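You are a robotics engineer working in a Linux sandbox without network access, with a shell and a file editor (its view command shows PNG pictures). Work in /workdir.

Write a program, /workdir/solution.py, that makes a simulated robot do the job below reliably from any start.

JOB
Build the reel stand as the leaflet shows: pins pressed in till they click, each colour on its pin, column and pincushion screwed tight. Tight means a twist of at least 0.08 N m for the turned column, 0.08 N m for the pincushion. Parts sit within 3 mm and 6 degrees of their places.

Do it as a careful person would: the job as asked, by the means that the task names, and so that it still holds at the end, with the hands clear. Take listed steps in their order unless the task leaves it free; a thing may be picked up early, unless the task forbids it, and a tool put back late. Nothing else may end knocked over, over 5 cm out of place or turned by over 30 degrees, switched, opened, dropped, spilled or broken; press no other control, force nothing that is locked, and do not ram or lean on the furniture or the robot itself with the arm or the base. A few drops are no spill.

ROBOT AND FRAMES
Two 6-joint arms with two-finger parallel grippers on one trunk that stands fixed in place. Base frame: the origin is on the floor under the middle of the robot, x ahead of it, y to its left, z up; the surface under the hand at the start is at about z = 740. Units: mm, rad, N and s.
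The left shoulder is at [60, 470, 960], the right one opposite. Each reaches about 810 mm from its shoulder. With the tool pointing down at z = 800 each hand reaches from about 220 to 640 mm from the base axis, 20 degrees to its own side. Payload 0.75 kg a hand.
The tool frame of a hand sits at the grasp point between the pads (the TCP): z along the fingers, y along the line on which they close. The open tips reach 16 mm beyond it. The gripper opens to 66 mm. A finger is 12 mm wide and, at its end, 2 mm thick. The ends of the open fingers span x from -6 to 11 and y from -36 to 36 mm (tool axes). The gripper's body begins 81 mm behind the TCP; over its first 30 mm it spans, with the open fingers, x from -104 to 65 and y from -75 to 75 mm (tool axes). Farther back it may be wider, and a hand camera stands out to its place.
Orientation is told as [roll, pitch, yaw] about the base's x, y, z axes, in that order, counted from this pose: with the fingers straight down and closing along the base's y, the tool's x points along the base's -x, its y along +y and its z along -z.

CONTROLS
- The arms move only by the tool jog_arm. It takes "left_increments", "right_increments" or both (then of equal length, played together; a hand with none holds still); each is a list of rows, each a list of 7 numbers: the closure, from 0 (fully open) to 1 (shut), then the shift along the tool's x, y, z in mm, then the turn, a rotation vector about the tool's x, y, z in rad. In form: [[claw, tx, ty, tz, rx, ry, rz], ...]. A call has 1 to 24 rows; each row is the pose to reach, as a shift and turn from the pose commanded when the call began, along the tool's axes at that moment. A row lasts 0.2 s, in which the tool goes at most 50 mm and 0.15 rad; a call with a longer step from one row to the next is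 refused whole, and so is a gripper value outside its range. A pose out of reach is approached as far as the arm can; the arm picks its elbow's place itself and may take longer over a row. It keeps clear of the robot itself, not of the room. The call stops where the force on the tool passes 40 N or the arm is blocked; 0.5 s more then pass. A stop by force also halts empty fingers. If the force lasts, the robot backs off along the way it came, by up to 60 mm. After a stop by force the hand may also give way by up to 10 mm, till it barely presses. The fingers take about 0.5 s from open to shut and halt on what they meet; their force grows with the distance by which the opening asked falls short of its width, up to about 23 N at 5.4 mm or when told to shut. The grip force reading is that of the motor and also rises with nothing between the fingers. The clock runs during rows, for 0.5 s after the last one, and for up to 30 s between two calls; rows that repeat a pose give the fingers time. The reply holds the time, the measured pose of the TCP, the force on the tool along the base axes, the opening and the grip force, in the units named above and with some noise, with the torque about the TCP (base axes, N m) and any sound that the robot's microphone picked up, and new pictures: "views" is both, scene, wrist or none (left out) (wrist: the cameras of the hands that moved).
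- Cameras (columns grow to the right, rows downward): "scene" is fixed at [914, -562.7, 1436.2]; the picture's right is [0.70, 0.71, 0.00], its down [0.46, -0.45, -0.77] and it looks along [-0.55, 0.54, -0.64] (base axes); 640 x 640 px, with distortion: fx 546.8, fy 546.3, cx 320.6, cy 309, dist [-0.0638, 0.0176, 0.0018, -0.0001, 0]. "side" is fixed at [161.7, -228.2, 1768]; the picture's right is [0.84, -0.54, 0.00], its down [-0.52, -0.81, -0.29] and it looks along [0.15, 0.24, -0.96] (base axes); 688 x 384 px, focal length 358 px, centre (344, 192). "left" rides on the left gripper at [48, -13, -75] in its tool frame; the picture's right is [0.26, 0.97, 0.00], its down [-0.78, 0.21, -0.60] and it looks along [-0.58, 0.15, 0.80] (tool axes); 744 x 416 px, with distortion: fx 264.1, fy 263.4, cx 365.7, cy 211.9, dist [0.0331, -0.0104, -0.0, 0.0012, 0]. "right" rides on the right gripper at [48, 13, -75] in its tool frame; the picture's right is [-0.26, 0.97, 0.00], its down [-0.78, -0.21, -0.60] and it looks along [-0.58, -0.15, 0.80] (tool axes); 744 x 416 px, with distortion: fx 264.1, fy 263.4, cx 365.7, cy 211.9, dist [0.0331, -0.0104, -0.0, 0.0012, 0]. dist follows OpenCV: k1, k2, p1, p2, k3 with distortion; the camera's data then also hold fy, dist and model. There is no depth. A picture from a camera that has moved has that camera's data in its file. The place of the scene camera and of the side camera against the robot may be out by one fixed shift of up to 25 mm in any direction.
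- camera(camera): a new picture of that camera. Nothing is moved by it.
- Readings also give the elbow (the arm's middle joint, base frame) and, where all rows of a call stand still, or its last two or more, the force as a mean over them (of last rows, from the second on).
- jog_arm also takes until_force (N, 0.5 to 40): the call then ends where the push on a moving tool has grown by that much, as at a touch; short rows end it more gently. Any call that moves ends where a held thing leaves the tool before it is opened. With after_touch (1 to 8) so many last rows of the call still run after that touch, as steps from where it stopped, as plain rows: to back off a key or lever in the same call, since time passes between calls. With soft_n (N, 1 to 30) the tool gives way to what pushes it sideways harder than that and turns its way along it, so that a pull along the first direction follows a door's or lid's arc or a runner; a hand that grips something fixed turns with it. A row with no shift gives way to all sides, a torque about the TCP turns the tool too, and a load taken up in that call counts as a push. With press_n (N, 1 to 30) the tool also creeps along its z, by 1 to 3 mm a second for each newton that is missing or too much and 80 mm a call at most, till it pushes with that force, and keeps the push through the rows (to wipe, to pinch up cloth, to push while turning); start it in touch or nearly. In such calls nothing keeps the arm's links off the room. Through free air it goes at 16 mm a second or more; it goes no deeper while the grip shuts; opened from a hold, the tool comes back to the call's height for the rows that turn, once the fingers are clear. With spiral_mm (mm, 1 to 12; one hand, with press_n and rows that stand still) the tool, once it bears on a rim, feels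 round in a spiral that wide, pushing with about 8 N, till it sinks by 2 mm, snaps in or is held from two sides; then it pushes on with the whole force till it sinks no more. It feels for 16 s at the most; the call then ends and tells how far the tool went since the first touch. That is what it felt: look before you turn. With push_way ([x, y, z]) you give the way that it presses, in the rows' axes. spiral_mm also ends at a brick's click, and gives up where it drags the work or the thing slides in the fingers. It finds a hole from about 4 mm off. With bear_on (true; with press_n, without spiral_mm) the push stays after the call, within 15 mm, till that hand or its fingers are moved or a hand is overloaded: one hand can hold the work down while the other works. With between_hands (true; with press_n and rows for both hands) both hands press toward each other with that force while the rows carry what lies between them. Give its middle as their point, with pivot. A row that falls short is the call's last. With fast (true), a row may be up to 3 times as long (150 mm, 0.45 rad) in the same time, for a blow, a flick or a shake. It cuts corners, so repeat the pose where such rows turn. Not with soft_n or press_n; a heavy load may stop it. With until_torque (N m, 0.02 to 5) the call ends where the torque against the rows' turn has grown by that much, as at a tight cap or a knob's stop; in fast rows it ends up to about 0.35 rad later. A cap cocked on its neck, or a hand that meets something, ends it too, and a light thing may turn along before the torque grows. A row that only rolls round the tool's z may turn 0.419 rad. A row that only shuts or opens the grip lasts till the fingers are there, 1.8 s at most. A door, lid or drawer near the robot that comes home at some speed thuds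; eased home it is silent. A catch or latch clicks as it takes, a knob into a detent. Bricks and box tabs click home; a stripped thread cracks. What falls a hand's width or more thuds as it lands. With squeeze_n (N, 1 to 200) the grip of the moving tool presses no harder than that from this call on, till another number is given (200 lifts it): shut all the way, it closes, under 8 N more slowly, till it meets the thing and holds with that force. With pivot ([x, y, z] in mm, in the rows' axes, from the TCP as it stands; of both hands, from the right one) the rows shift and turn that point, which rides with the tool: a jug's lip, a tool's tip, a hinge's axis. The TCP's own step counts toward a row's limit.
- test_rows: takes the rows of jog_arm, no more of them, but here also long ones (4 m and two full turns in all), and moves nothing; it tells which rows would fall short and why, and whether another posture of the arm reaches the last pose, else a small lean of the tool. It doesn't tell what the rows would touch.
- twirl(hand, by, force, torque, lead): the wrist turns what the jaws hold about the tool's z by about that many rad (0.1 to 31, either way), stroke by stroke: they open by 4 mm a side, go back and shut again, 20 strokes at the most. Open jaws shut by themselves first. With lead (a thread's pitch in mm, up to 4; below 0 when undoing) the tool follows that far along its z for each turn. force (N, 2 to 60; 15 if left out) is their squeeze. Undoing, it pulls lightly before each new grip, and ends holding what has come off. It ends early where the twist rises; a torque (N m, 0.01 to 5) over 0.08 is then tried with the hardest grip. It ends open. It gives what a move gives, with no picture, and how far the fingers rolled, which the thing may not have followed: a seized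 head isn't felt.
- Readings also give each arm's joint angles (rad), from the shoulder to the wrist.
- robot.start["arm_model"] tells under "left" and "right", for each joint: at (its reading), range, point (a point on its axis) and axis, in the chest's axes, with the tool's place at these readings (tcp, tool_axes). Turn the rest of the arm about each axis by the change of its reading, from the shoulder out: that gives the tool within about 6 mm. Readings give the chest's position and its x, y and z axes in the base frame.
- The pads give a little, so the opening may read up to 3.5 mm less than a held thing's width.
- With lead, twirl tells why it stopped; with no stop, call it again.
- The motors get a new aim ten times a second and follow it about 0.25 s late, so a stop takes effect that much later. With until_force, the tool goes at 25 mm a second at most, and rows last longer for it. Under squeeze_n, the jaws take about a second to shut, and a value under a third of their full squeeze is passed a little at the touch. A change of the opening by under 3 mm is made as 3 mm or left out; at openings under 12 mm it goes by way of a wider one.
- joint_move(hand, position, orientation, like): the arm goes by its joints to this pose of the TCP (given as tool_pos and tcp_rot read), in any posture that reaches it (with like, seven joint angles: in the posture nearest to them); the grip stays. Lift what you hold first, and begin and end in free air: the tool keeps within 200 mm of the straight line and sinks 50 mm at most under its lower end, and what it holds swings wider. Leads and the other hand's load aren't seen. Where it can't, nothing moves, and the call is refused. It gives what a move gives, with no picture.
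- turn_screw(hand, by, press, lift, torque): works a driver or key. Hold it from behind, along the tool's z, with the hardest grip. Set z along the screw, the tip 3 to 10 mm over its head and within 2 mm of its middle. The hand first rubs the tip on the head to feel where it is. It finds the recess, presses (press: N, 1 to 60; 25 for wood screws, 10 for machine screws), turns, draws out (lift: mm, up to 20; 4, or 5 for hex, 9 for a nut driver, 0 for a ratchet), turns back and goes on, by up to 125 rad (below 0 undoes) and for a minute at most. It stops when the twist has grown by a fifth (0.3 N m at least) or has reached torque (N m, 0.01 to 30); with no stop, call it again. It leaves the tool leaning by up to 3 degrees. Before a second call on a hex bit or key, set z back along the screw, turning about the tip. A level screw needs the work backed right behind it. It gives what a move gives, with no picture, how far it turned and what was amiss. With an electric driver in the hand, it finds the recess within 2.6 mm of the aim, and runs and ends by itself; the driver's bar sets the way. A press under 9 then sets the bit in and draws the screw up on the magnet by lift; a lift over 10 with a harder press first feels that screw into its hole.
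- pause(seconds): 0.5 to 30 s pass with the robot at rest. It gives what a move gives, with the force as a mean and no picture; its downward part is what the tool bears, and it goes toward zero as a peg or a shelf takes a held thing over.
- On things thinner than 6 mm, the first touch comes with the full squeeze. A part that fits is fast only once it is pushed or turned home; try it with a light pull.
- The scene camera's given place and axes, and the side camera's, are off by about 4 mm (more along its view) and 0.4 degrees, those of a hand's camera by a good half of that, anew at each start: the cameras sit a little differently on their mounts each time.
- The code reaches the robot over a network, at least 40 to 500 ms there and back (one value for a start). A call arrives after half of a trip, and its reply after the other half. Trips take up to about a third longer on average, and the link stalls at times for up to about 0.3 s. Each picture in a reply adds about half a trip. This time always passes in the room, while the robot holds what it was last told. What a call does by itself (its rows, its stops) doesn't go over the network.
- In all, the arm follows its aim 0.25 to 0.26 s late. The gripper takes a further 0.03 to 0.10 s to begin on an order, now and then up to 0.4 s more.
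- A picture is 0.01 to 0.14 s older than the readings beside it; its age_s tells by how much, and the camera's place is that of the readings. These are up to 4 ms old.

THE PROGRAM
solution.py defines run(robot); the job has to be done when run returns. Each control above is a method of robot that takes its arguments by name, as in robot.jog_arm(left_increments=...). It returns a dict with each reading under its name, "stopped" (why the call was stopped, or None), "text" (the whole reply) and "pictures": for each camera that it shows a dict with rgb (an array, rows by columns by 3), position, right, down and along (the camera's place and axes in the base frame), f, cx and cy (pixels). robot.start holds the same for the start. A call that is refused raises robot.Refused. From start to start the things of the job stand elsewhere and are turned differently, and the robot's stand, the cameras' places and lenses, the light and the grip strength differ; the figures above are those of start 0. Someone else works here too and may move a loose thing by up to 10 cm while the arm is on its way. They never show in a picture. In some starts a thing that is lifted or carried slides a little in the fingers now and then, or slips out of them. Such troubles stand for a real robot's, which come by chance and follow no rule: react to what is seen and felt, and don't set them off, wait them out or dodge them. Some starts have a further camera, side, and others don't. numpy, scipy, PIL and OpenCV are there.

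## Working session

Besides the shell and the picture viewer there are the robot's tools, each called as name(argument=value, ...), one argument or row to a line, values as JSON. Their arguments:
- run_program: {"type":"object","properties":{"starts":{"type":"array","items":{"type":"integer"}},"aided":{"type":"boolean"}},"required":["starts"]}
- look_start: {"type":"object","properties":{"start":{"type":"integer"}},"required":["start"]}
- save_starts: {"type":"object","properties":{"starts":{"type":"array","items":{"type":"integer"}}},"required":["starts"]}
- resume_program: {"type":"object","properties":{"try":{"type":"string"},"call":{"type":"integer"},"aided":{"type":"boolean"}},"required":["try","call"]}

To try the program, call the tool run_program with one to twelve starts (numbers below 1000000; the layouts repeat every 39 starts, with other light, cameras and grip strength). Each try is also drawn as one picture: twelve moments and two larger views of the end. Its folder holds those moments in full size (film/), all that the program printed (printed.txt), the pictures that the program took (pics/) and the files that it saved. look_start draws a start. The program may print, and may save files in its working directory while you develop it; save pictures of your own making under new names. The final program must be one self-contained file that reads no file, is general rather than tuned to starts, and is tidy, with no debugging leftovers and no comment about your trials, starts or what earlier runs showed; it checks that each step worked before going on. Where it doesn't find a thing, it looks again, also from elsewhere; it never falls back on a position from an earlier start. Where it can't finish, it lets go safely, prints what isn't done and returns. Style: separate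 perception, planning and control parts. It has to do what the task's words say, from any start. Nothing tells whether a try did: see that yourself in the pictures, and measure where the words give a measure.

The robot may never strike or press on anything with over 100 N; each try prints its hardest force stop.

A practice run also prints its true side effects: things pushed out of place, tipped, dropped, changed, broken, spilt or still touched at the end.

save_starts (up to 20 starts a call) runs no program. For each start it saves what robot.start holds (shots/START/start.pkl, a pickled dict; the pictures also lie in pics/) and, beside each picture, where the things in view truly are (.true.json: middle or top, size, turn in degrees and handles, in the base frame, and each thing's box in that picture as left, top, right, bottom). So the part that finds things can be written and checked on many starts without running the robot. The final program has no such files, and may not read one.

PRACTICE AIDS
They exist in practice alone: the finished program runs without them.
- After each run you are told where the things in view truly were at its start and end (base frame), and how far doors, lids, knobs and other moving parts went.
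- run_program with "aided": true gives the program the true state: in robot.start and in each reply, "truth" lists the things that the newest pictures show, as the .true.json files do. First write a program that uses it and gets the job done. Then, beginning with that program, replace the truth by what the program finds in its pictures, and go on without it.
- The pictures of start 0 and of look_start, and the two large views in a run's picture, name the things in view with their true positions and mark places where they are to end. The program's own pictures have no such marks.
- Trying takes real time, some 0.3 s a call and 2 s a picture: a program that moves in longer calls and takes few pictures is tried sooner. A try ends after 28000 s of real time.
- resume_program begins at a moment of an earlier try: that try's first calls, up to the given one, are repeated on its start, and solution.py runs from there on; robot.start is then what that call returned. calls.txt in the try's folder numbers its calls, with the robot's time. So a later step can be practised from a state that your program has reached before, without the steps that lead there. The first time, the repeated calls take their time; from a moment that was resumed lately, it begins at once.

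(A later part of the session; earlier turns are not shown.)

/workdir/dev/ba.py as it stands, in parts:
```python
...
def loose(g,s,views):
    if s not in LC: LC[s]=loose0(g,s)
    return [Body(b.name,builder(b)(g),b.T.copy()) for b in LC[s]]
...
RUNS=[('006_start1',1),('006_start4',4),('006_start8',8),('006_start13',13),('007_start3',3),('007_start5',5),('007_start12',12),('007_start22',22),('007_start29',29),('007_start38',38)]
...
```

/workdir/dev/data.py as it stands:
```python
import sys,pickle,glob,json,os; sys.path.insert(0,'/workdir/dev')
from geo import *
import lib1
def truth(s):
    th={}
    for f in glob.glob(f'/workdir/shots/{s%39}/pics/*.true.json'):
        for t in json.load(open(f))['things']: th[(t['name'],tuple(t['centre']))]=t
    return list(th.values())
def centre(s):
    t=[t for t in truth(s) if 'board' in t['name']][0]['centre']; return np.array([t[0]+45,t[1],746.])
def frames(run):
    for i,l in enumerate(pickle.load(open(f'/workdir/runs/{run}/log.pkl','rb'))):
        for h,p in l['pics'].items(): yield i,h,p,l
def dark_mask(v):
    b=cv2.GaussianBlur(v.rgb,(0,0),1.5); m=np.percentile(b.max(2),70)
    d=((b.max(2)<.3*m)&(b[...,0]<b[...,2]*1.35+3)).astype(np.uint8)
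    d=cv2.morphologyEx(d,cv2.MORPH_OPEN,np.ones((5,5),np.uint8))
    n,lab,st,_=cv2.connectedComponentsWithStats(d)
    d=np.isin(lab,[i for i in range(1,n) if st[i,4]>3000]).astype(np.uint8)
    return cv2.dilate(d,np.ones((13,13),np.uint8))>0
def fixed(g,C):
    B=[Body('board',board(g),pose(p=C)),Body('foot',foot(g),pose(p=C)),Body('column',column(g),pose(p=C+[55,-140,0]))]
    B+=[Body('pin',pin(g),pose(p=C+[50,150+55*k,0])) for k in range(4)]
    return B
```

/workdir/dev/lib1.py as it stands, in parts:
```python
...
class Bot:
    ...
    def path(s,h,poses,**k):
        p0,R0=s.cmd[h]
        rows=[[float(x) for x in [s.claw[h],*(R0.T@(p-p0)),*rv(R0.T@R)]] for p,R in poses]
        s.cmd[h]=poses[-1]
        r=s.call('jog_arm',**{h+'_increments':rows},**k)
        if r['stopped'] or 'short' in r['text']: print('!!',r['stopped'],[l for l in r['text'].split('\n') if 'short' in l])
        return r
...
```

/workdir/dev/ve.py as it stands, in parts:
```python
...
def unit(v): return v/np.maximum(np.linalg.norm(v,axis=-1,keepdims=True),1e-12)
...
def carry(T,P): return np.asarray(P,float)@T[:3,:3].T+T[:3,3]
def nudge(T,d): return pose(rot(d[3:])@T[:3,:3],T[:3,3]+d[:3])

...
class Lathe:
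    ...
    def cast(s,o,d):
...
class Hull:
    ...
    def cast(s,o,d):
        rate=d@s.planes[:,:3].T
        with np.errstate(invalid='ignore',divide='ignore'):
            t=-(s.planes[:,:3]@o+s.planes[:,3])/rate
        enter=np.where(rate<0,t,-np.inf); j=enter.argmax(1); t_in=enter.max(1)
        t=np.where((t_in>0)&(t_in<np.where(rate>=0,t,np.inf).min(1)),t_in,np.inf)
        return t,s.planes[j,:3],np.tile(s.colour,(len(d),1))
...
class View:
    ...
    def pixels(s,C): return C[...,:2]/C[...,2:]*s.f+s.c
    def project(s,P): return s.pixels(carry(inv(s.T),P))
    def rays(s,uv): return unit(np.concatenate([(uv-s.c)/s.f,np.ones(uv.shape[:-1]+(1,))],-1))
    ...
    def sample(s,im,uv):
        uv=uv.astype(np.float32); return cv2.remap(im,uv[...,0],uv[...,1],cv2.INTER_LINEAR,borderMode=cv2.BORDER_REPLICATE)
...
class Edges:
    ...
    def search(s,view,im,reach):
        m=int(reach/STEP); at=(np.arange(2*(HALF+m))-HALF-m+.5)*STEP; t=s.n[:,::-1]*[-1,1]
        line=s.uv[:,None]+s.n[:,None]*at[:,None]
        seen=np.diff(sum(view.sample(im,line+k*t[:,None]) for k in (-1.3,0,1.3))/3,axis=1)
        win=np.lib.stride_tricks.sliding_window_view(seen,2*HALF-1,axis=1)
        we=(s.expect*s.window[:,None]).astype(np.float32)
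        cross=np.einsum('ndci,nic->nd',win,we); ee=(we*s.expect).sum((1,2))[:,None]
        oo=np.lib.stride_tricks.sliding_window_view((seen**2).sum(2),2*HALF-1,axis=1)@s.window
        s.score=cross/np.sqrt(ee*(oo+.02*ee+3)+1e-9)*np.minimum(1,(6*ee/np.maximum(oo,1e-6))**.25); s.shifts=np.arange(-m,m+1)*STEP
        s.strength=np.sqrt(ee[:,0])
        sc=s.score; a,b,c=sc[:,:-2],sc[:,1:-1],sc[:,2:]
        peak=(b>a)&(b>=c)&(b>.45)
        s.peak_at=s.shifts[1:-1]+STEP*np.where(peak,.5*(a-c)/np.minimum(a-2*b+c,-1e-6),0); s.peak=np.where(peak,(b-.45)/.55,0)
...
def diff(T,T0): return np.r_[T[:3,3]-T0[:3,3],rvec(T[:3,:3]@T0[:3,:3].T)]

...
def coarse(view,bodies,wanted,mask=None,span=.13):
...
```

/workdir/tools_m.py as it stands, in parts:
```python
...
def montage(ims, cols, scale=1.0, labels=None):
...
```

```bash
cd /workdir/dev
cat > e1.py <<'E'
from ba import *
sys.path.insert(0,'/workdir'); from tools_m import montage
g,_=pickle.load(open('ba.pkl','rb'));ims=[];sh=[]
for s in range(39):
    st=pickle.load(open(f'/workdir/shots/{s}/start.pkl','rb'));C=centre(s)
    sh.append(np.r_[st['chest position'],st['arm_model']['left']['point'][1],st['arm_model']['right']['point'][1]])
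    v=View(st['pictures']['scene']);B=fixed(g,C);T0=v.T.copy()
    sc=coarse(v,B,lambda b:True,span=.039);E=fit(v,B,np.diag(np.r_[[15]*3,[.02]*3]**2),reaches=(8,4,3))
    print(s,C[:2],round(sc,2),(E.good>.3).mean().round(2),(T0@inv(v.T)@np.r_[C,1])[:3]-C)
    X,Y=np.meshgrid(np.arange(400,-300,-3.),np.arange(520,-520,-3.),indexing='ij')
    im=v.sample(v.rgb,v.project(np.dstack([X,Y,0*X-6])+C));im=np.clip(im[...,::-1]*150/np.percentile(im,75),0,255).astype(np.uint8).copy()
    for x in (150,): cv2.line(im,(0,(400-x)//3),(400,(400-x)//3),(0,0,255),1)
    ims.append(im)
print(np.array(sh).min(0),np.array(sh).max(0))
cv2.imwrite('/workdir/v/a.png',montage(ims[:20],5))
E
OMP_NUM_THREADS=1 python e1.py
```

```text
0 [493. -90.] 0.58 0.89 [-10.46  22.23   4.55]
1 [493. -90.] 0.56 0.89 [11.38 -5.61  6.72]
2 [ 493. -190.] 0.73 0.91 [  1.62 -19.99   6.64]
3 [493. -90.] 0.57 0.75 [  5.23 -12.84   8.23]
4 [543. -90.] 0.6 0.74 [17.48 -4.23 -1.71]
5 [493. -90.] 0.6 0.86 [-17.14  -8.76  15.09]
6 [493. -90.] 0.69 0.87 [  9.82 -12.99   3.33]
7 [493. -90.] 0.43 0.49 [12.21 16.9   2.33]
8 [493.  10.] 0.65 0.88 [12.25 -1.46  3.53]
9 [493. -90.] 0.71 0.93 [-22.87   7.48   6.22]
10 [493. -90.] 0.65 0.87 [-5.05 -7.1  -0.3 ]
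11 [493. -90.] 0.65 0.86 [10.33 16.51  8.09]
12 [443. -40.] 0.62 0.89 [-25.01   6.26   2.73]
13 [ 493. -140.] 0.65 0.92 [-9.19  3.98  2.91]
14 [493. -90.] 0.64 0.88 [18.93  8.1  -2.09]
15 [493. -90.] 0.66 0.92 [  5.56 -12.27   8.73]
16 [493. -90.] 0.72 0.91 [-16.71  -0.16  -2.59]
17 [ 493. -190.] 0.71 0.91 [20.67 11.58  0.97]
18 [ 493. -140.] 0.71 0.9 [-12.77  -0.08   3.88]
19 [ 493. -140.] 0.46 0.6 [ 11.47 -19.9    8.62]
20 [ 443. -140.] 0.81 0.9 [-12.49  -0.51  10.11]
21 [ 443. -190.] 0.73 0.88 [-10.22   9.7   13.6 ]
22 [493.  10.] 0.53 0.88 [-4.48 12.41  1.47]
23 [493. -40.] 0.67 0.92 [-24.44   4.4   11.92]
24 [493. -40.] 0.56 0.87 [ -2.32 -11.91   2.78]
25 [543. -90.] 0.65 0.91 [10.86  3.47  8.57]
26 [543. -90.] 0.67 0.92 [-12.35  -2.54   8.12]
27 [ 493. -190.] 0.76 0.92 [14.08  2.43 12.81]
28 [493. -90.] 0.48 0.71 [-15.2    7.76  10.84]
29 [493. -40.] 0.62 0.88 [21.28 -1.62  6.76]
30 [543. -90.] 0.75 0.9 [ 2.82 10.27 12.87]
31 [543. -90.] 0.65 0.84 [ -4.63 -15.36   9.  ]
32 [493. -90.] 0.36 0.51 [15.98 -8.38  6.23]
33 [543. -90.] 0.43 0.61 [-2.41 -7.03 12.18]
34 [493.  10.] 0.56 0.88 [8.58 6.15 3.4 ]
35 [493.  10.] 0.69 0.89 [12.84  5.6   6.54]
36 [493. -90.] 0.63 0.9 [14.27  8.8   1.79]
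37 [493. -90.] 0.59 0.9 [ -8.83 -10.74  16.39]
38 [493. -40.] 0.58 0.9 [ 14.7  -16.04  10.5 ]
[  -0.2   -0.2  959.8   60.   470.     0.    60.  -470.     0. ] [   0.2    0.2  960.2   60.   470.     0.    60.  -470.     0. ]
```

View /workdir/v/a.png

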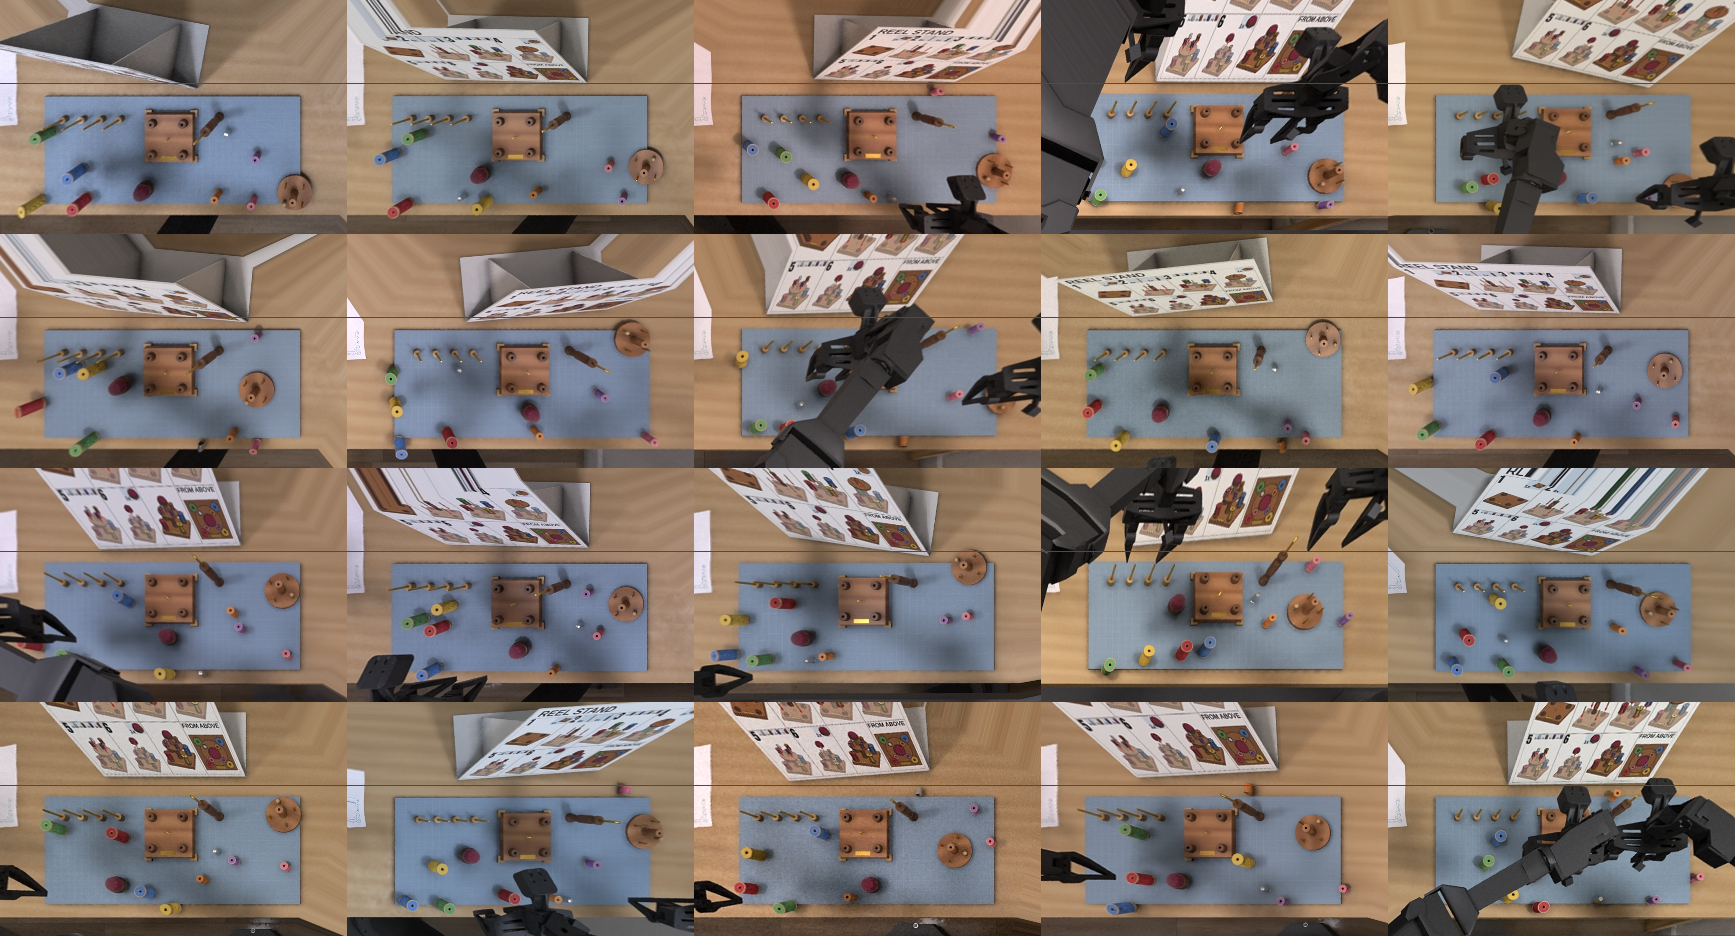

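```bash
cd /workdir/dev; cat > e2.py <<'E'
from ba import *
sys.path.insert(0,'/workdir'); from tools_m import montage
g,poses=pickle.load(open('ba.pkl','rb'));out={'silver thimble':[],'pincushion':[]}
for run,s in RUNS:
    C=centre(s)
    for i,h,p,l in frames(run):
        if (i,h) not in poses[run]: continue
        v=View(p);v.T=poses[run][i,h];m=dark_mask(v)
        for t in truth(s):
            if t['name'] not in out: continue
            cc=carry(inv(v.T),t['centre']);uv=v.pixels(cc);r=(16 if 'th' in t['name'] else 32)/cc[2]*v.f
            if cc[2]>30 and (uv>r*.6).all() and (uv<v.size-r*.6).all() and not m[int(uv[1]),int(uv[0])]:
                d=unit(cc);x=unit(np.cross(v.T[:3,:3].T@[0,0,-1.],d));y=np.cross(d,x);k=(16 if 'th' in t['name'] else 32)/np.linalg.norm(cc)
                U,V=np.meshgrid(np.linspace(-k,k,220),np.linspace(-k,k,220))
                im=v.sample(v.rgb,v.pixels(d+U[...,None]*x+V[...,None]*y))
                out[t['name']].append((s,np.linalg.norm(cc),(v.T[:3,:3]@d)[2],np.clip(im[...,::-1]*150/np.percentile(v.rgb,75),0,255).astype(np.uint8)))
ims=[];lab=[]
for s in (1,4,8,13,3,5,12,22,29,38):
    o=sorted([x for x in out['silver thimble'] if x[0]==s],key=lambda x:x[1])
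    for x in (o[:3]+o[len(o)//2:][:1] if s in (3,5,12,22,29,38) else o[:1]): ims.append(x[3]);lab.append(f'{s} {x[1]:.0f}')
for x in sorted(out['pincushion'],key=lambda x:x[1]*(-x[2])**2)[:7]: ims.append(x[3]);lab.append(f'{x[0]} {x[1]:.0f}')
cv2.imwrite('/workdir/v/a.png',montage(ims,7,1,lab))
E
OMP_NUM_THREADS=1 python e2.py
```

```text
(no output)
```

View /workdir/v/a.png

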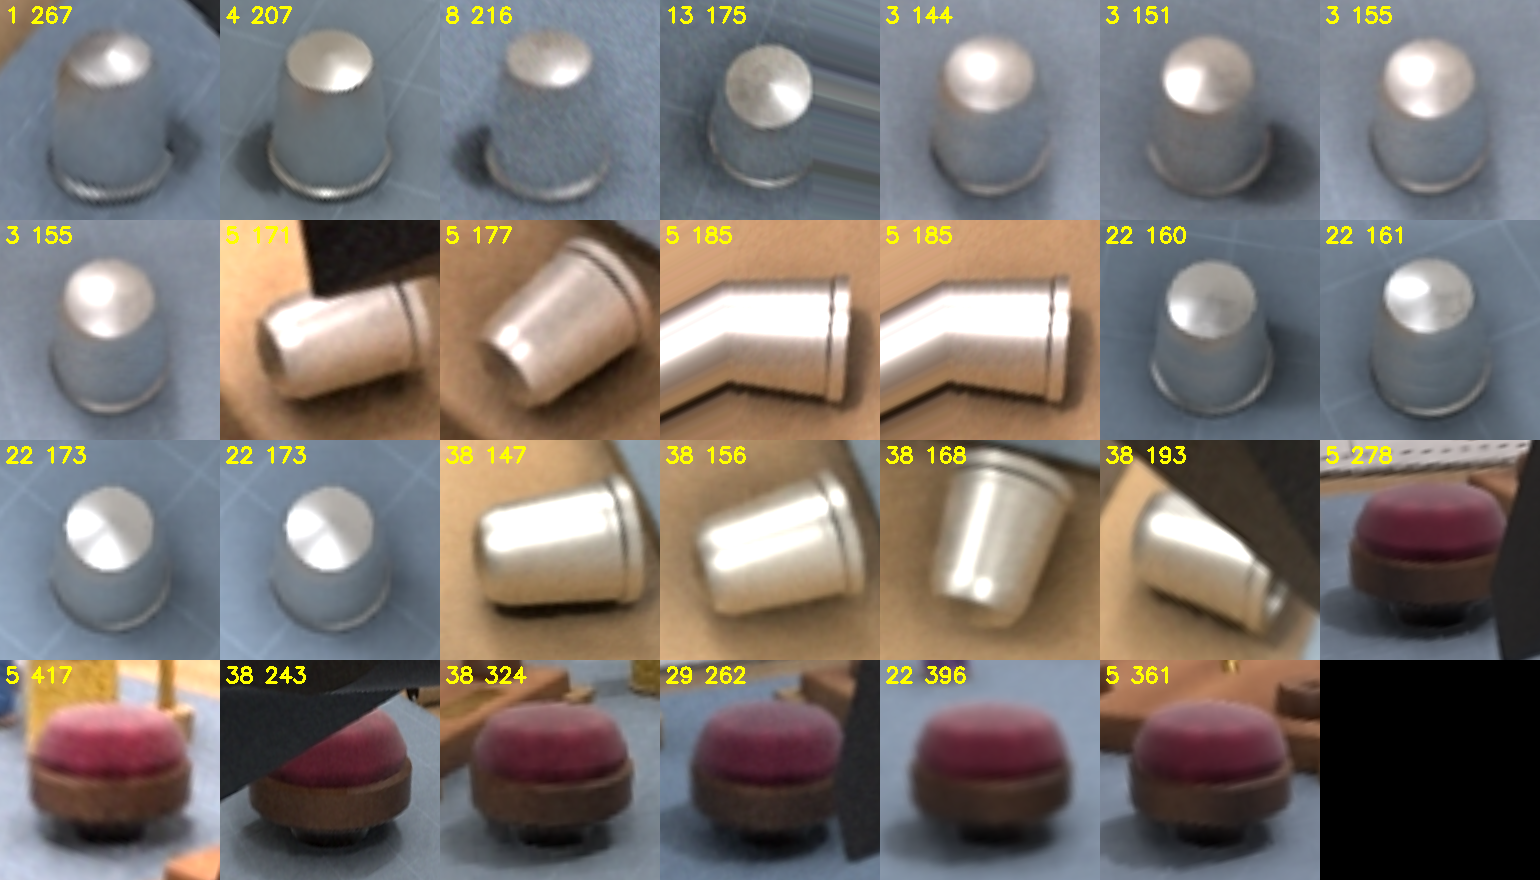

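```bash
cd /workdir/dev; cat > f5.py <<'E'
from data import *
sys.path.insert(0,'/workdir'); from tools_m import montage
L,mount,MN=pickle.load(open('finger.pkl','rb'));V=[]
for s in (5,12,29):
    for i,h,p,l in frames(f'007_start{s}'):
        if 2<=i<=6:
            v=View(p);v.T=nudge(MN[h],mount[s,h]);b=cv2.GaussianBlur(v.rgb,(0,0),1).max(2);d=(b<.4*np.percentile(b,85)).astype(np.uint8)
            d=cv2.morphologyEx(d,cv2.MORPH_OPEN,np.ones((5,5),np.uint8))
            v.d=d[::2,::2]>0;v.w=l['r'][h+'_opening'];V.append(v)
P=dict(fx=21.,fy=29.,fz=-46.,kx=16.,kz=-50.,kr=11.,k0=6.,k1=30.,bx=18.,b0=7.,b1=34.,bz=-58.,ix=22.,ox=-24.)
def parts(P):
    a=np.linspace(0,2*np.pi,16,endpoint=False)
    return [np.array([(-1.3,0,15.8),(10.5,0,16.2),(-1.3,2.3,15.5),(8.7,2.4,15.5),(-24.3,6.4,-48.4),(P['ox'],P['fy'],-46),(P['fx'],P['fy'],P['fz']),(P['ix'],6.4,-48)]),
      np.array([(P['kx']+P['kr']*np.cos(t),y,P['kz']+P['kr']*np.sin(t)) for t in a for y in (P['k0'],P['k1'])]),
      np.array([(x,y,z) for x in (-26,P['bx']) for y in (P['b0'],P['b1']) for z in (P['bz'],-81)])]
def mask(v,P):
    m=np.zeros((208,372),np.uint8)
    for c in parts(P):
        for sg in (1,-1):
            C=carry(inv(v.T),(c+[0,v.w/2,0])*[1,sg,1]);C[:,2]=np.maximum(C[:,2],2)
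            cv2.fillConvexPoly(m,cv2.convexHull((v.pixels(C)*8).astype(np.int32)),1,8,4)
    return m>0
def cost(P): return sum(((m:=mask(v,P))&~v.d).sum()*.25+(~m&v.d).sum() for v in V)
best=cost(P)
for step in (2,2,2,1,1,1,1,.5,.5,.5,.5,.25,.25):
    for k in P:
        for sg in (1,-1):
            while (c:=cost({**P,k:P[k]+sg*step}))<best-5: best=c;P[k]+=sg*step
print(best,P);ims=[]
for v in V[:10:2][::2]+V[11:20:2][::2]:
    im=np.clip(np.sqrt(np.maximum(v.rgb[...,::-1],0)/255)*330,0,255).astype(np.uint8).copy();c,_=cv2.findContours(cv2.resize(mask(v,P).astype(np.uint8),(744,416)),cv2.RETR_LIST,1);cv2.drawContours(im,c,-1,(0,255,0),1);ims.append(im)
cv2.imwrite('/workdir/v/a.png',montage(ims,2))
E
OMP_NUM_THREADS=1 python f5.py
cat > c1.py <<'E'
from ba import *
g,poses=pickle.load(open('ba.pkl','rb'));acc={}
names={tuple(v):k for k,v in COL.items()}
def stat(v,B,m,tag):
    U,V=np.meshgrid(np.arange(0,v.size[0],2.),np.arange(0,v.size[1],2.));uv=np.dstack([U,V]);d,who,col=v.cast(B,uv)
    key=unit(col).round(4)@[1e4,37e2,11];seen=v.rgb[::2,::2];ok=~m[::2,::2]
    P=v.T[:3,3]+(v.rays(uv)@v.T[:3,:3].T)*np.minimum(d,1e4)[...,None]-B[0].T[:3,3];ok&=(P[...,0]<130)&(P[...,0]>-240)&(P[...,1]<400)&(P[...,1]>-500)
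    sel=lambda n:cv2.erode(((np.abs(unit(col)-unit(np.array(COL[n],float))).sum(2)<1e-6)&ok).astype(np.uint8),np.ones((3,3) if tag=='hand' else (2,2)))>0
    k=sel('mat')
    if k.sum()<500: return
    gain=np.array(COL['mat'])/np.median(seen[k],0)
    for n in COL:
        k=sel(n)
        if k.sum()>(15 if tag=='hand' else 4): acc.setdefault((n,tag),[]).append(np.median(seen[k]*gain/(col[k]/COL[n]),0))
for run,s in RUNS:
    C=centre(s)
    for i,h,p,l in list(frames(run))[::2]:
        if (i,h) not in poses[run]: continue
        v=View(p);v.T=poses[run][i,h];stat(v,fixed(g,C)+loose(g,s,None),dark_mask(v),'hand')
for s in range(39):
    st=pickle.load(open(f'/workdir/shots/{s}/start.pkl','rb'));C=centre(s)
    v=View(st['pictures']['scene']);B=fixed(g,C);coarse(v,B,lambda b:True,span=.039);fit(v,B,np.diag(np.r_[[15]*3,[.02]*3]**2),reaches=(8,4,3))
    try: stat(v,B+loose(g,s,None),dark_mask(v),'scene')
    except Exception as e: print(s,e)
for k in sorted(acc):
    a=np.array(acc[k]);f=np.log(a+10);f=np.c_[f[:,0]-f[:,1],f[:,2]-f[:,1],f[:,1]]
    print(k,len(a),COL[k[0]],np.median(a,0).round(),np.median(f,0),(np.percentile(f,90,0)-np.percentile(f,10,0))/2)
E
OMP_NUM_THREADS=1 python c1.py
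```

```text
31801.25 {'fx': 21.0, 'fy': 27.0, 'fz': -46.0, 'kx': 16.25, 'kz': -49.5, 'kr': 11.0, 'k0': 7.0, 'k1': 26.75, 'bx': 18.25, 'b0': 7.0, 'b1': 28.0, 'bz': -47.5, 'ix': 22.0, 'ox': -52.0}
('beech', 'hand') 108 (170, 135, 95) [126. 110.  89.] [ 0.13 -0.2   4.78] [0.03 0.03 0.14]
('beech', 'scene') 39 (170, 135, 95) [105.  93.  81.] [ 0.11 -0.14  4.64] [0.02 0.04 0.11]
('blue', 'hand') 29 (70, 110, 175) [ 73. 112. 189.] [-0.4   0.48  4.81] [0.03 0.03 0.18]
('blue', 'scene') 31 (70, 110, 175) [ 69. 103. 161.] [-0.36  0.44  4.72] [0.03 0.04 0.16]
('brass', 'hand') 98 (150, 115, 35) [145. 120.  54.] [ 0.19 -0.7   4.86] [0.07 0.09 0.11]
('brass', 'scene') 39 (150, 115, 35) [136. 119.  78.] [ 0.13 -0.37  4.86] [0.06 0.15 0.09]
('dark', 'hand') 46 (25, 15, 12) [29. 14.  7.] [ 0.42 -0.27  3.2 ] [0.13 0.21 0.46]
('dark', 'scene') 4 (25, 15, 12) [57. 39. 16.] [ 0.21 -0.8   3.89] [0.24 0.3  0.16]
('green', 'hand') 22 (85, 140, 75) [ 81. 130.  94.] [-0.42 -0.31  4.94] [0.02 0.03 0.14]
('green', 'scene') 34 (85, 140, 75) [ 82. 127.  92.] [-0.39 -0.3   4.92] [0.03 0.02 0.13]
('mat', 'hand') 113 (100, 120, 150) [100. 120. 150.] [-0.17  0.21  4.87] [0. 0. 0.]
('mat', 'scene') 39 (100, 120, 150) [100. 120. 150.] [-0.17  0.21  4.87] [0. 0. 0.]
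('mirror', 'hand') 12 (135, 140, 155) [119. 137. 165.] [-0.14  0.17  4.99] [0.03 0.02 0.04]
('mirror', 'scene') 35 (135, 140, 155) [ 96. 114. 136.] [-0.14  0.17  4.82] [0.06 0.04 0.14]
('oak', 'hand') 110 (155, 100, 65) [119.  88.  70.] [ 0.27 -0.21  4.59] [0.02 0.03 0.17]
('oak', 'scene') 39 (155, 100, 65) [115.  86.  69.] [ 0.26 -0.18  4.56] [0.04 0.07 0.13]
('orange', 'hand') 21 (205, 115, 50) [157. 100.  61.] [ 0.43 -0.43  4.7 ] [0.02 0.05 0.16]
('orange', 'scene') 33 (205, 115, 50) [148.  94.  59.] [ 0.41 -0.42  4.65] [0.04 0.06 0.24]
('pink', 'hand') 16 (195, 90, 130) [175.  95. 137.] [0.57 0.34 4.66] [0.11 0.08 0.24]
('pink', 'scene') 36 (195, 90, 130) [165.  94. 129.] [0.53 0.28 4.65] [0.08 0.05 0.24]
('plate', 'hand') 38 (175, 135, 45) [146. 120.  61.] [ 0.17 -0.64  4.87] [0.06 0.12 0.35]
('plate', 'scene') 39 (175, 135, 45) [127. 105.  57.] [ 0.17 -0.61  4.75] [0.04 0.06 0.42]
('purple', 'hand') 12 (115, 70, 150) [108.  84. 162.] [0.23 0.61 4.54] [0.02 0.02 0.17]
('purple', 'scene') 32 (115, 70, 150) [114.  90. 153.] [0.23 0.53 4.6 ] [0.02 0.06 0.19]
('red', 'hand') 26 (175, 45, 50) [133.  47.  59.] [0.91 0.2  4.05] [0.07 0.02 0.23]
('red', 'scene') 31 (175, 45, 50) [134.  51.  61.] [0.89 0.17 4.11] [0.06 0.03 0.13]
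('steel', 'hand') 6 (175, 175, 180) [143. 147. 159.] [-0.03  0.07  5.06] [0.01 0.02 0.11]
('steel', 'scene') 9 (175, 175, 180) [142. 150. 162.] [-0.06  0.09  5.07] [0.02 0.02 0.11]
('table', 'hand') 99 (165, 130, 92) [139. 121. 101.] [ 0.13 -0.17  4.88] [0.01 0.02 0.15]
('table', 'scene') 39 (165, 130, 92) [139. 121. 102.] [ 0.13 -0.16  4.88] [0.01 0.02 0.04]
('velvet', 'hand') 40 (112, 35, 55) [93. 48. 67.] [0.58 0.29 4.06] [0.13 0.06 0.25]
('velvet', 'scene') 39 (112, 35, 55) [79. 41. 58.] [0.59 0.28 3.93] [0.09 0.04 0.16]
('wall', 'hand') 1 (170, 170, 175) [61. 55. 51.] [ 0.1  -0.05  4.17] [0. 0. 0.]
('walnut', 'hand') 106 (98, 62, 45) [84. 63. 54.] [ 0.26 -0.15  4.28] [0.03 0.04 0.14]
('walnut', 'scene') 39 (98, 62, 45) [76. 59. 51.] [ 0.24 -0.11  4.23] [0.05 0.06 0.09]
('yellow', 'hand') 35 (190, 155, 50) [159. 139.  65.] [ 0.12 -0.68  5.  ] [0.01 0.04 0.19]
('yellow', 'scene') 31 (190, 155, 50) [169. 150.  75.] [ 0.11 -0.64  5.08] [0.02 0.06 0.28]
```

View /workdir/v/a.png

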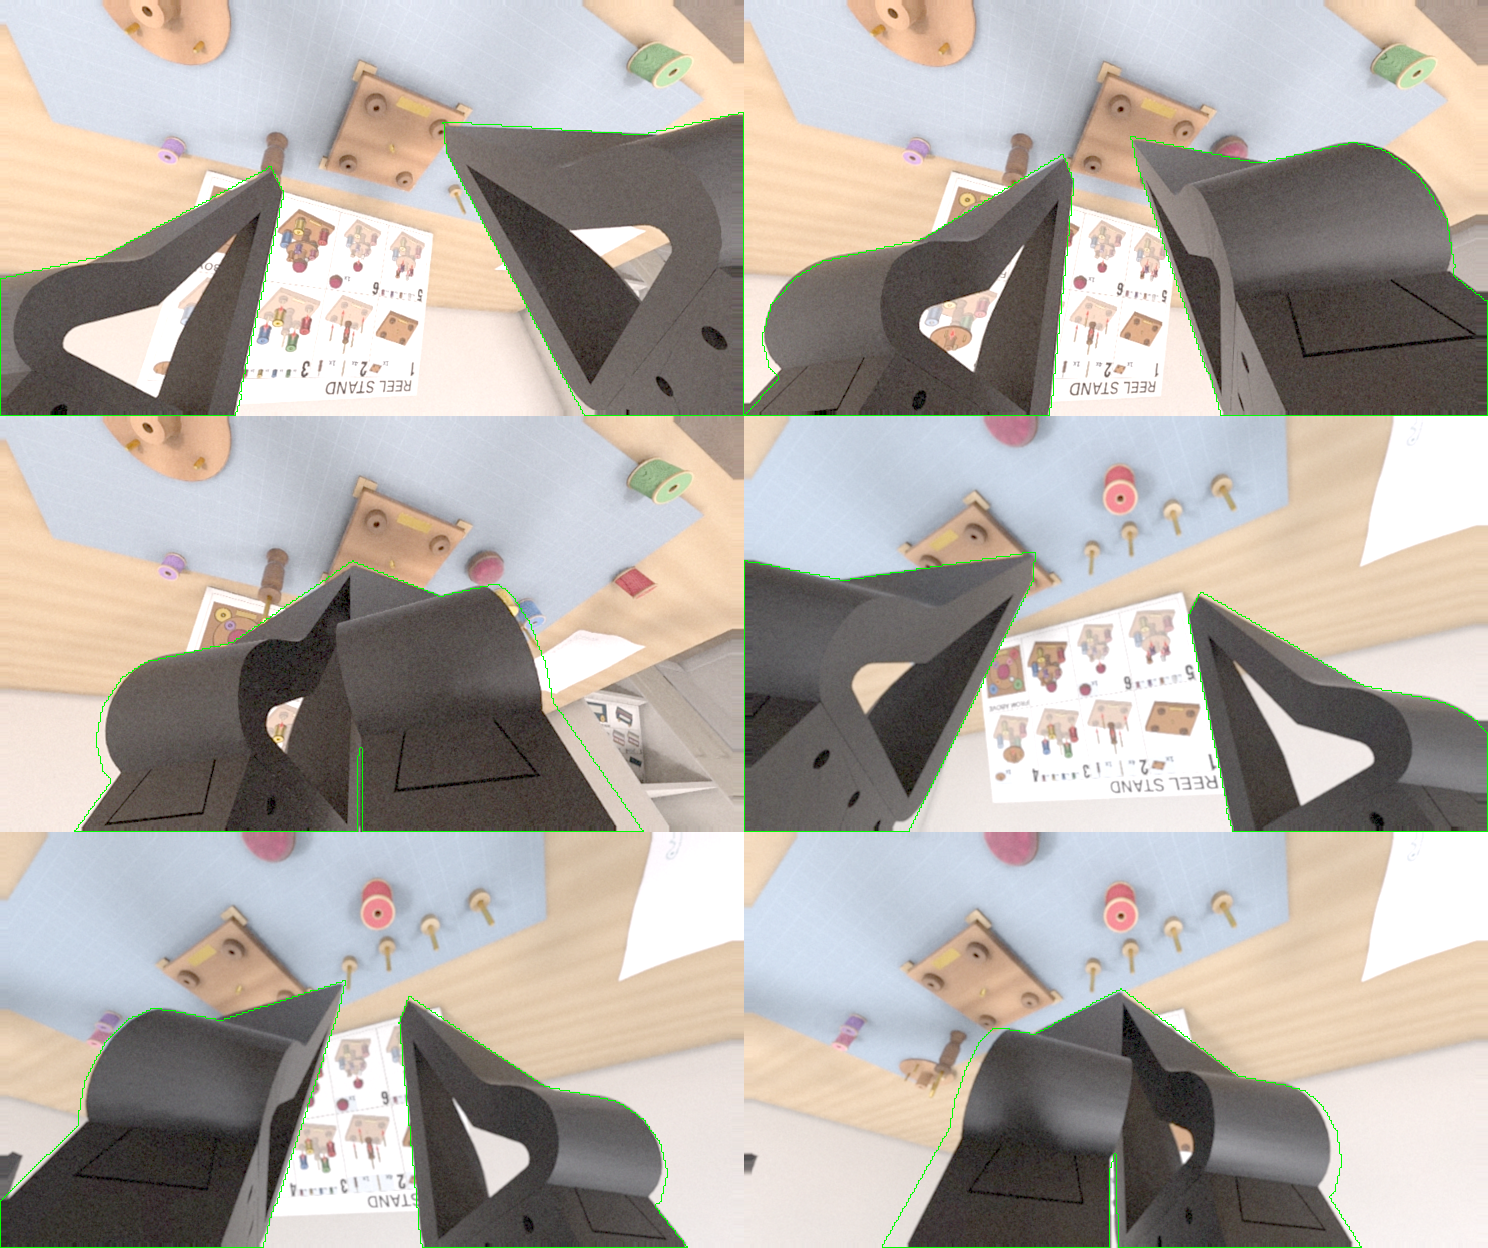

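```bash
mkdir -p /workdir/src; cd /workdir/src
cat > a_basics.py <<'E'
"""Builds the reel stand with two arms.

The parts of the program: models (shapes of the parts, the hand and the arm), perception (fits the
models to pictures), planning (grips, routes and paths), control (moves the arms) and the job.

Lengths are in mm. Poses are 4x4 matrices in the board frame: its origin lies on the mat under the
middle of the stand's base, x points away from the robot, y to the robot's left and z up.
"""
import itertools
from collections import namedtuple

import cv2
import numpy as np
from scipy.spatial import ConvexHull
from scipy.spatial.transform import Rotation

cv2.setNumThreads(1)
UP = np.array([0., 0., 1.])
EYE = np.eye(3)


class Trouble(Exception):
    """A step did not work out."""


def rot(vector):
    return cv2.Rodrigues(np.asarray(vector, float))[0]


def rotvec(R):
    return Rotation.from_matrix(R).as_rotvec()


def norm(v):
    return np.linalg.norm(v, axis=-1)


def unit(v):
    return v / np.maximum(norm(v), 1e-12)[..., None]


def skew(v):
    return np.cross(EYE, v)


def pose(R=EYE, p=(0, 0, 0)):
    T = np.eye(4)
    T[:3, :3], T[:3, 3] = R, p
    return T


def shift(x=0., y=0., z=0.):
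    return pose(p=(x, y, z))


def spin(angle):
    return pose(rot(UP * angle))


def inv(T):
    return pose(T[:3, :3].T, -T[:3, :3].T @ T[:3, 3])


def carry(T, points):
    return np.asarray(points, float) @ T[:3, :3].T + T[:3, 3]


def nudge(T, twist):
    """T shifted by twist[:3] and turned about its own origin by twist[3:]."""
    return pose(rot(twist[3:]) @ T[:3, :3], T[:3, 3] + twist[:3])


def twist_between(start, end):
    return np.r_[end[:3, 3] - start[:3, 3], rotvec(end[:3, :3] @ start[:3, :3].T)]


def swing(a, b):
    """The least rotation that takes the unit vector a to b."""
    axis = np.cross(a, b)
    return rot(unit(axis) * np.arctan2(norm(axis), a @ b))


def angle_between(a, b):
    return float(np.arctan2(norm(np.cross(a, b)), a @ b))


def wrap(angle):
    return (angle + np.pi) % (2 * np.pi) - np.pi


def spread(shifts, turns, axes=EYE, pivot=(0, 0, 0)):
    """Covariance of a twist, from its deviations along and about the axes through a pivot."""
    A = np.block([[axes, skew(np.asarray(pivot, float)) @ axes], [np.zeros((3, 3)), axes]])
    A = A * np.r_[np.broadcast_to(shifts, 3), np.broadcast_to(turns, 3)]
    return A @ A.T


E
cat > b_models.py <<'E'
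# ======================================================================================= MODELS

COLOURS = dict(
    mat=(100, 120, 150), table=(139, 121, 101), room=(130, 130, 135), oak=(119, 88, 70),
    walnut=(84, 63, 54), beech=(135, 116, 92), brass=(145, 120, 54), dark=(29, 16, 10),
    velvet=(90, 46, 65), red=(133, 47, 59), yellow=(162, 142, 66), green=(81, 130, 94),
    blue=(72, 110, 184), pink=(172, 95, 135), purple=(110, 85, 160), orange=(156, 99, 61),
    ceiling=(185, 188, 196), mirror=(-1, -1, -1))


class Lathe:
    """A turned solid. The profile lists (radius, height, colour up to the next point)."""

    def __init__(self, profile, at=(0, 0)):
        self.profile = np.array([point[:2] for point in profile], float)
        self.colours = np.array([COLOURS[point[2]] for point in profile[:-1]], float)
        self.at = np.array([*at, 0.])
        middle = (self.profile[:, 1].min() + self.profile[:, 1].max()) / 2
        self.centre = self.at + UP * middle
        self.radius = norm(self.profile - [0, middle]).max()
        self.steps = np.diff(self.profile, axis=0)
        self.normals = unit(self.steps[:, ::-1] * [1, -1])

    def cast(self, eye, rays):
        """Distance, normal and colour where each ray first meets the solid."""
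        eye = eye - self.at
        (r, z), (dr, dz) = self.profile[:-1].T, self.steps.T
        flat = np.abs(dz) < 1e-6
        slope = dr / np.where(flat, 1, dz)
        r_eye, rise = r + slope * (eye[2] - z), rays[:, 2:]
        a = (rays[:, :2] ** 2).sum(1)[:, None] - (slope * rise) ** 2
        b = (rays[:, :2] @ eye[:2])[:, None] - r_eye * slope * rise
        c = eye[:2] @ eye[:2] - r_eye ** 2
        with np.errstate(invalid='ignore', divide='ignore'):
            far = np.where(flat, (z - eye[2]) / rise, (-b - np.sign(dz) * np.sqrt(b * b - a * c)) / a)
            r_hit = np.hypot(eye[0] + far * rays[:, :1], eye[1] + far * rays[:, 1:2])
            share = np.where(flat, (r_hit - r) / dr, (eye[2] + far * rise - z) / dz)
            far = np.where((share >= 0) & (share <= 1) & (far > 0), far, np.inf)
        first, far = far.argmin(1), far.min(1)
        outward = unit(eye[:2] + np.minimum(far, 1e6)[:, None] * rays[:, :2])
        return far, np.c_[outward * self.normals[first, :1], self.normals[first, 1]], self.colours[first]

    def edges(self, eye, pitch):
        """Points and tangents along the rims and the outline, about pitch radians apart."""
        pitch *= max(norm(eye - self.centre), 40)
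        eye = eye - self.at
        points, tangents = [], []
        for r, z in self.profile[self.profile[:, 0] > 0]:
            n = int(np.clip(2 * np.pi * r / pitch, 10, 90))
            a = (np.arange(n) + .5) * 2 * np.pi / n
            points.append(np.c_[r * np.cos(a), r * np.sin(a), np.full(n, z)])
            tangents.append(np.c_[-np.sin(a), np.cos(a), np.zeros(n)])
        for (r, z), (dr, dz), (nr, nz) in zip(self.profile, self.steps, self.normals):
            n = int(np.hypot(dr, dz) / pitch + .5)
            grazing = (r - (eye[2] - z) * nz / max(nr, .1)) / (norm(eye[:2]) + 1e-9)
            if nr > .1 and n and abs(grazing) < 1:
                share = (np.arange(n) + .5) / n
                for a in np.arctan2(eye[1], eye[0]) + np.arccos(grazing) * np.array([1, -1]):
                    points.append(np.c_[np.outer(r + share * dr, [np.cos(a), np.sin(a)]), z + share * dz])
                    tangents.append(np.tile([dr * np.cos(a), dr * np.sin(a), dz], (n, 1)))
        return np.vstack(points) + self.at, unit(np.vstack(tangents))

    def skin(self):
        """Points all over the surface."""
        rings = []
        for start, step in zip(self.profile, self.steps):
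            for r, z in start + np.outer(np.arange(0, 1, 1 / np.ceil(norm(step) / 7)), step):
                a = np.linspace(0, 2 * np.pi, int(r) + 3, endpoint=False)
                rings.append(np.c_[r * np.cos(a), r * np.sin(a), np.full(len(a), z)])
        return np.vstack(rings) + self.at


class Hull:
    """A convex solid, given by its corners. A vague one shows no edges to rely on."""

    def __init__(self, corners, colour='dark', vague=False):
        self.corners, self.colour, self.vague = np.array(corners, float), COLOURS[colour], vague
        hull = ConvexHull(self.corners)
        self.planes = np.unique(hull.equations.round(6), axis=0)
        self.centre = (self.corners.min(0) + self.corners.max(0)) / 2
        self.radius = norm(self.corners - self.centre).max()
        self.lines = [self.corners[np.delete(face, k)] for i, face in enumerate(hull.simplices)
                      for k, j in enumerate(hull.neighbors[i])
                      if j > i and hull.equations[i, :3] @ hull.equations[j, :3] < .999]

    def cast(self, eye, rays):
        rate = rays @ self.planes[:, :3].T
        with np.errstate(invalid='ignore', divide='ignore'):
            crossing = -(self.planes[:, :3] @ eye + self.planes[:, 3]) / rate
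        enter, leave = np.where(rate < 0, crossing, -np.inf), np.where(rate >= 0, crossing, np.inf).min(1)
        far = np.where((enter.max(1) > 0) & (enter.max(1) < leave), enter.max(1), np.inf)
        return far, self.planes[enter.argmax(1), :3], np.tile(np.array(self.colour, float), (len(rays), 1))

    def edges(self, eye, pitch):
        points, tangents = [np.zeros((0, 3))], [np.zeros((0, 3))]
        for a, b in [] if self.vague else self.lines:
            way = unit(b - a)
            foot = (eye - a) @ way
            off = max(norm(eye - a - foot * way), 40)
            first, last = np.arctan(-foot / off), np.arctan((norm(b - a) - foot) / off)
            n = int((last - first) / pitch + .5)
            along = foot + off * np.tan(first + (last - first) * (np.arange(n) + .5) / max(n, 1))
            points.append(a + along[:, None] * way)
            tangents.append(np.tile(way, (n, 1)))
        return np.vstack(points), np.vstack(tangents)

    def skin(self):
        """Points all over the top, if it stands above the mat."""
        low, high = self.corners.min(0), self.corners.max(0)
        if high[2] <= 0:
            return np.zeros((0, 3))
        xs, ys = (np.linspace(low[k], high[k], int((high[k] - low[k]) / 8) + 2) for k in (0, 1))
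        return np.array([(x, y, high[2]) for x in xs for y in ys])

    def distance(self, points):
        """No more than each point's distance from the solid; below zero inside."""
        return (points @ self.planes[:, :3].T + self.planes[:, 3]).max(-1)


def box(xs, ys, zs, colour='dark', vague=False):
    return Hull(list(itertools.product(xs, ys, zs)), colour, vague)


class Body:
    """A rigid thing: its solids, its pose T (None while not known) and that pose's covariance."""

    def __init__(self, name, solids, T=None):
        self.name, self.solids, self.T, self.cov = name, solids, T, None
        self.skin = np.vstack([solid.skin() for solid in solids])


class Part(Body):
    """A round part. Its origin is the middle of its underside and z is its axis.

    The pads take it at grip_height, where it is grip_width across. A two-way part may go either
    end up; a keyed one has to end at one turn about its axis.
    """

    def __init__(self, name, solids, grip_height, grip_width, two_way=False, keyed=False):
        super().__init__(name, solids)
        self.radius, self.height = solids[0].profile.max(0)
        self.grip_height, self.grip_width, self.two_way, self.keyed = grip_height, grip_width, two_way, keyed

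    @property
    def middle(self):
        return carry(self.T, UP * self.height / 2)

    def flipped(self, T):
        return T @ pose(np.diag([-1., 1., -1.]), UP * self.height)


TABLE_TOP = 740.                        # in the robot's base frame
MAT_X, MAT_Y, MAT_THICKNESS = (-205, 115), (-380, 380), 6.
BASE_TOP, BOSS_TOP, STUD_TOP, HOLDER_TOP = 15.4, 25.2, 28.4, 12.1
SHOULDER_OF_COLUMN, TIER_TOP, PEG_CIRCLE, HUB_TOP = 75.9, 4.7, 36.9, 37.6
BRASS_PEG_TOP, WOODEN_PEG_TOP = 25.2, 17.1
HOLDERS = [(50, 150 + 55 * k) for k in range(4)]
COLUMN_STAND = (55, -140)
EASEL = Hull([(x, y, z) for y in (-235, 235) for x, z in ((135, -6), (225, 300), (400, -6), (400, 300))])

# The leaflet's plan, as signs of x and y from the middle of the stand.
LARGE_REELS = dict(red=(-1, 1), yellow=(-1, -1), green=(1, 1), blue=(1, -1))
SMALL_REELS = dict(pink=(-1, 1), purple=(-1, -1), orange=(1, -1))
THIMBLE_CORNER = (1, 1)


def socket_at(corner):
    return np.array(corner) * 45.


def peg_at(corner):
    return np.array(corner) * PEG_CIRCLE / np.sqrt(2)


def floor_at(points, border=0.):
    """Height of the mat or the table under the points."""
    x, y = points[..., 0], points[..., 1]
    on_mat = (x > MAT_X[0] - border) & (x < MAT_X[1] + border) & (np.abs(y) < MAT_Y[1] + border)
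    return np.where(on_mat, 0., -MAT_THICKNESS)


def make_board():
    solids = [box(MAT_X, MAT_Y, (-MAT_THICKNESS, 0), 'mat'),
              box((-250, 520), (-900, 900), (-40, -MAT_THICKNESS), 'table', vague=True)]
    for a, b in LARGE_REELS.values():
        solids += [box((a * 71.3, a * 77.9), (b * 57, b * 77.9), (0, 5.8), 'beech'),
                   box((a * 57, a * 71.3), (b * 71.3, b * 77.9), (0, 5.8), 'beech')]
    holder = [(9.9, 0, 'beech'), (9.9, HOLDER_TOP, 'beech'), (3.4, HOLDER_TOP, 'dark'), (3.4, .1, 'dark'), (0, .1)]
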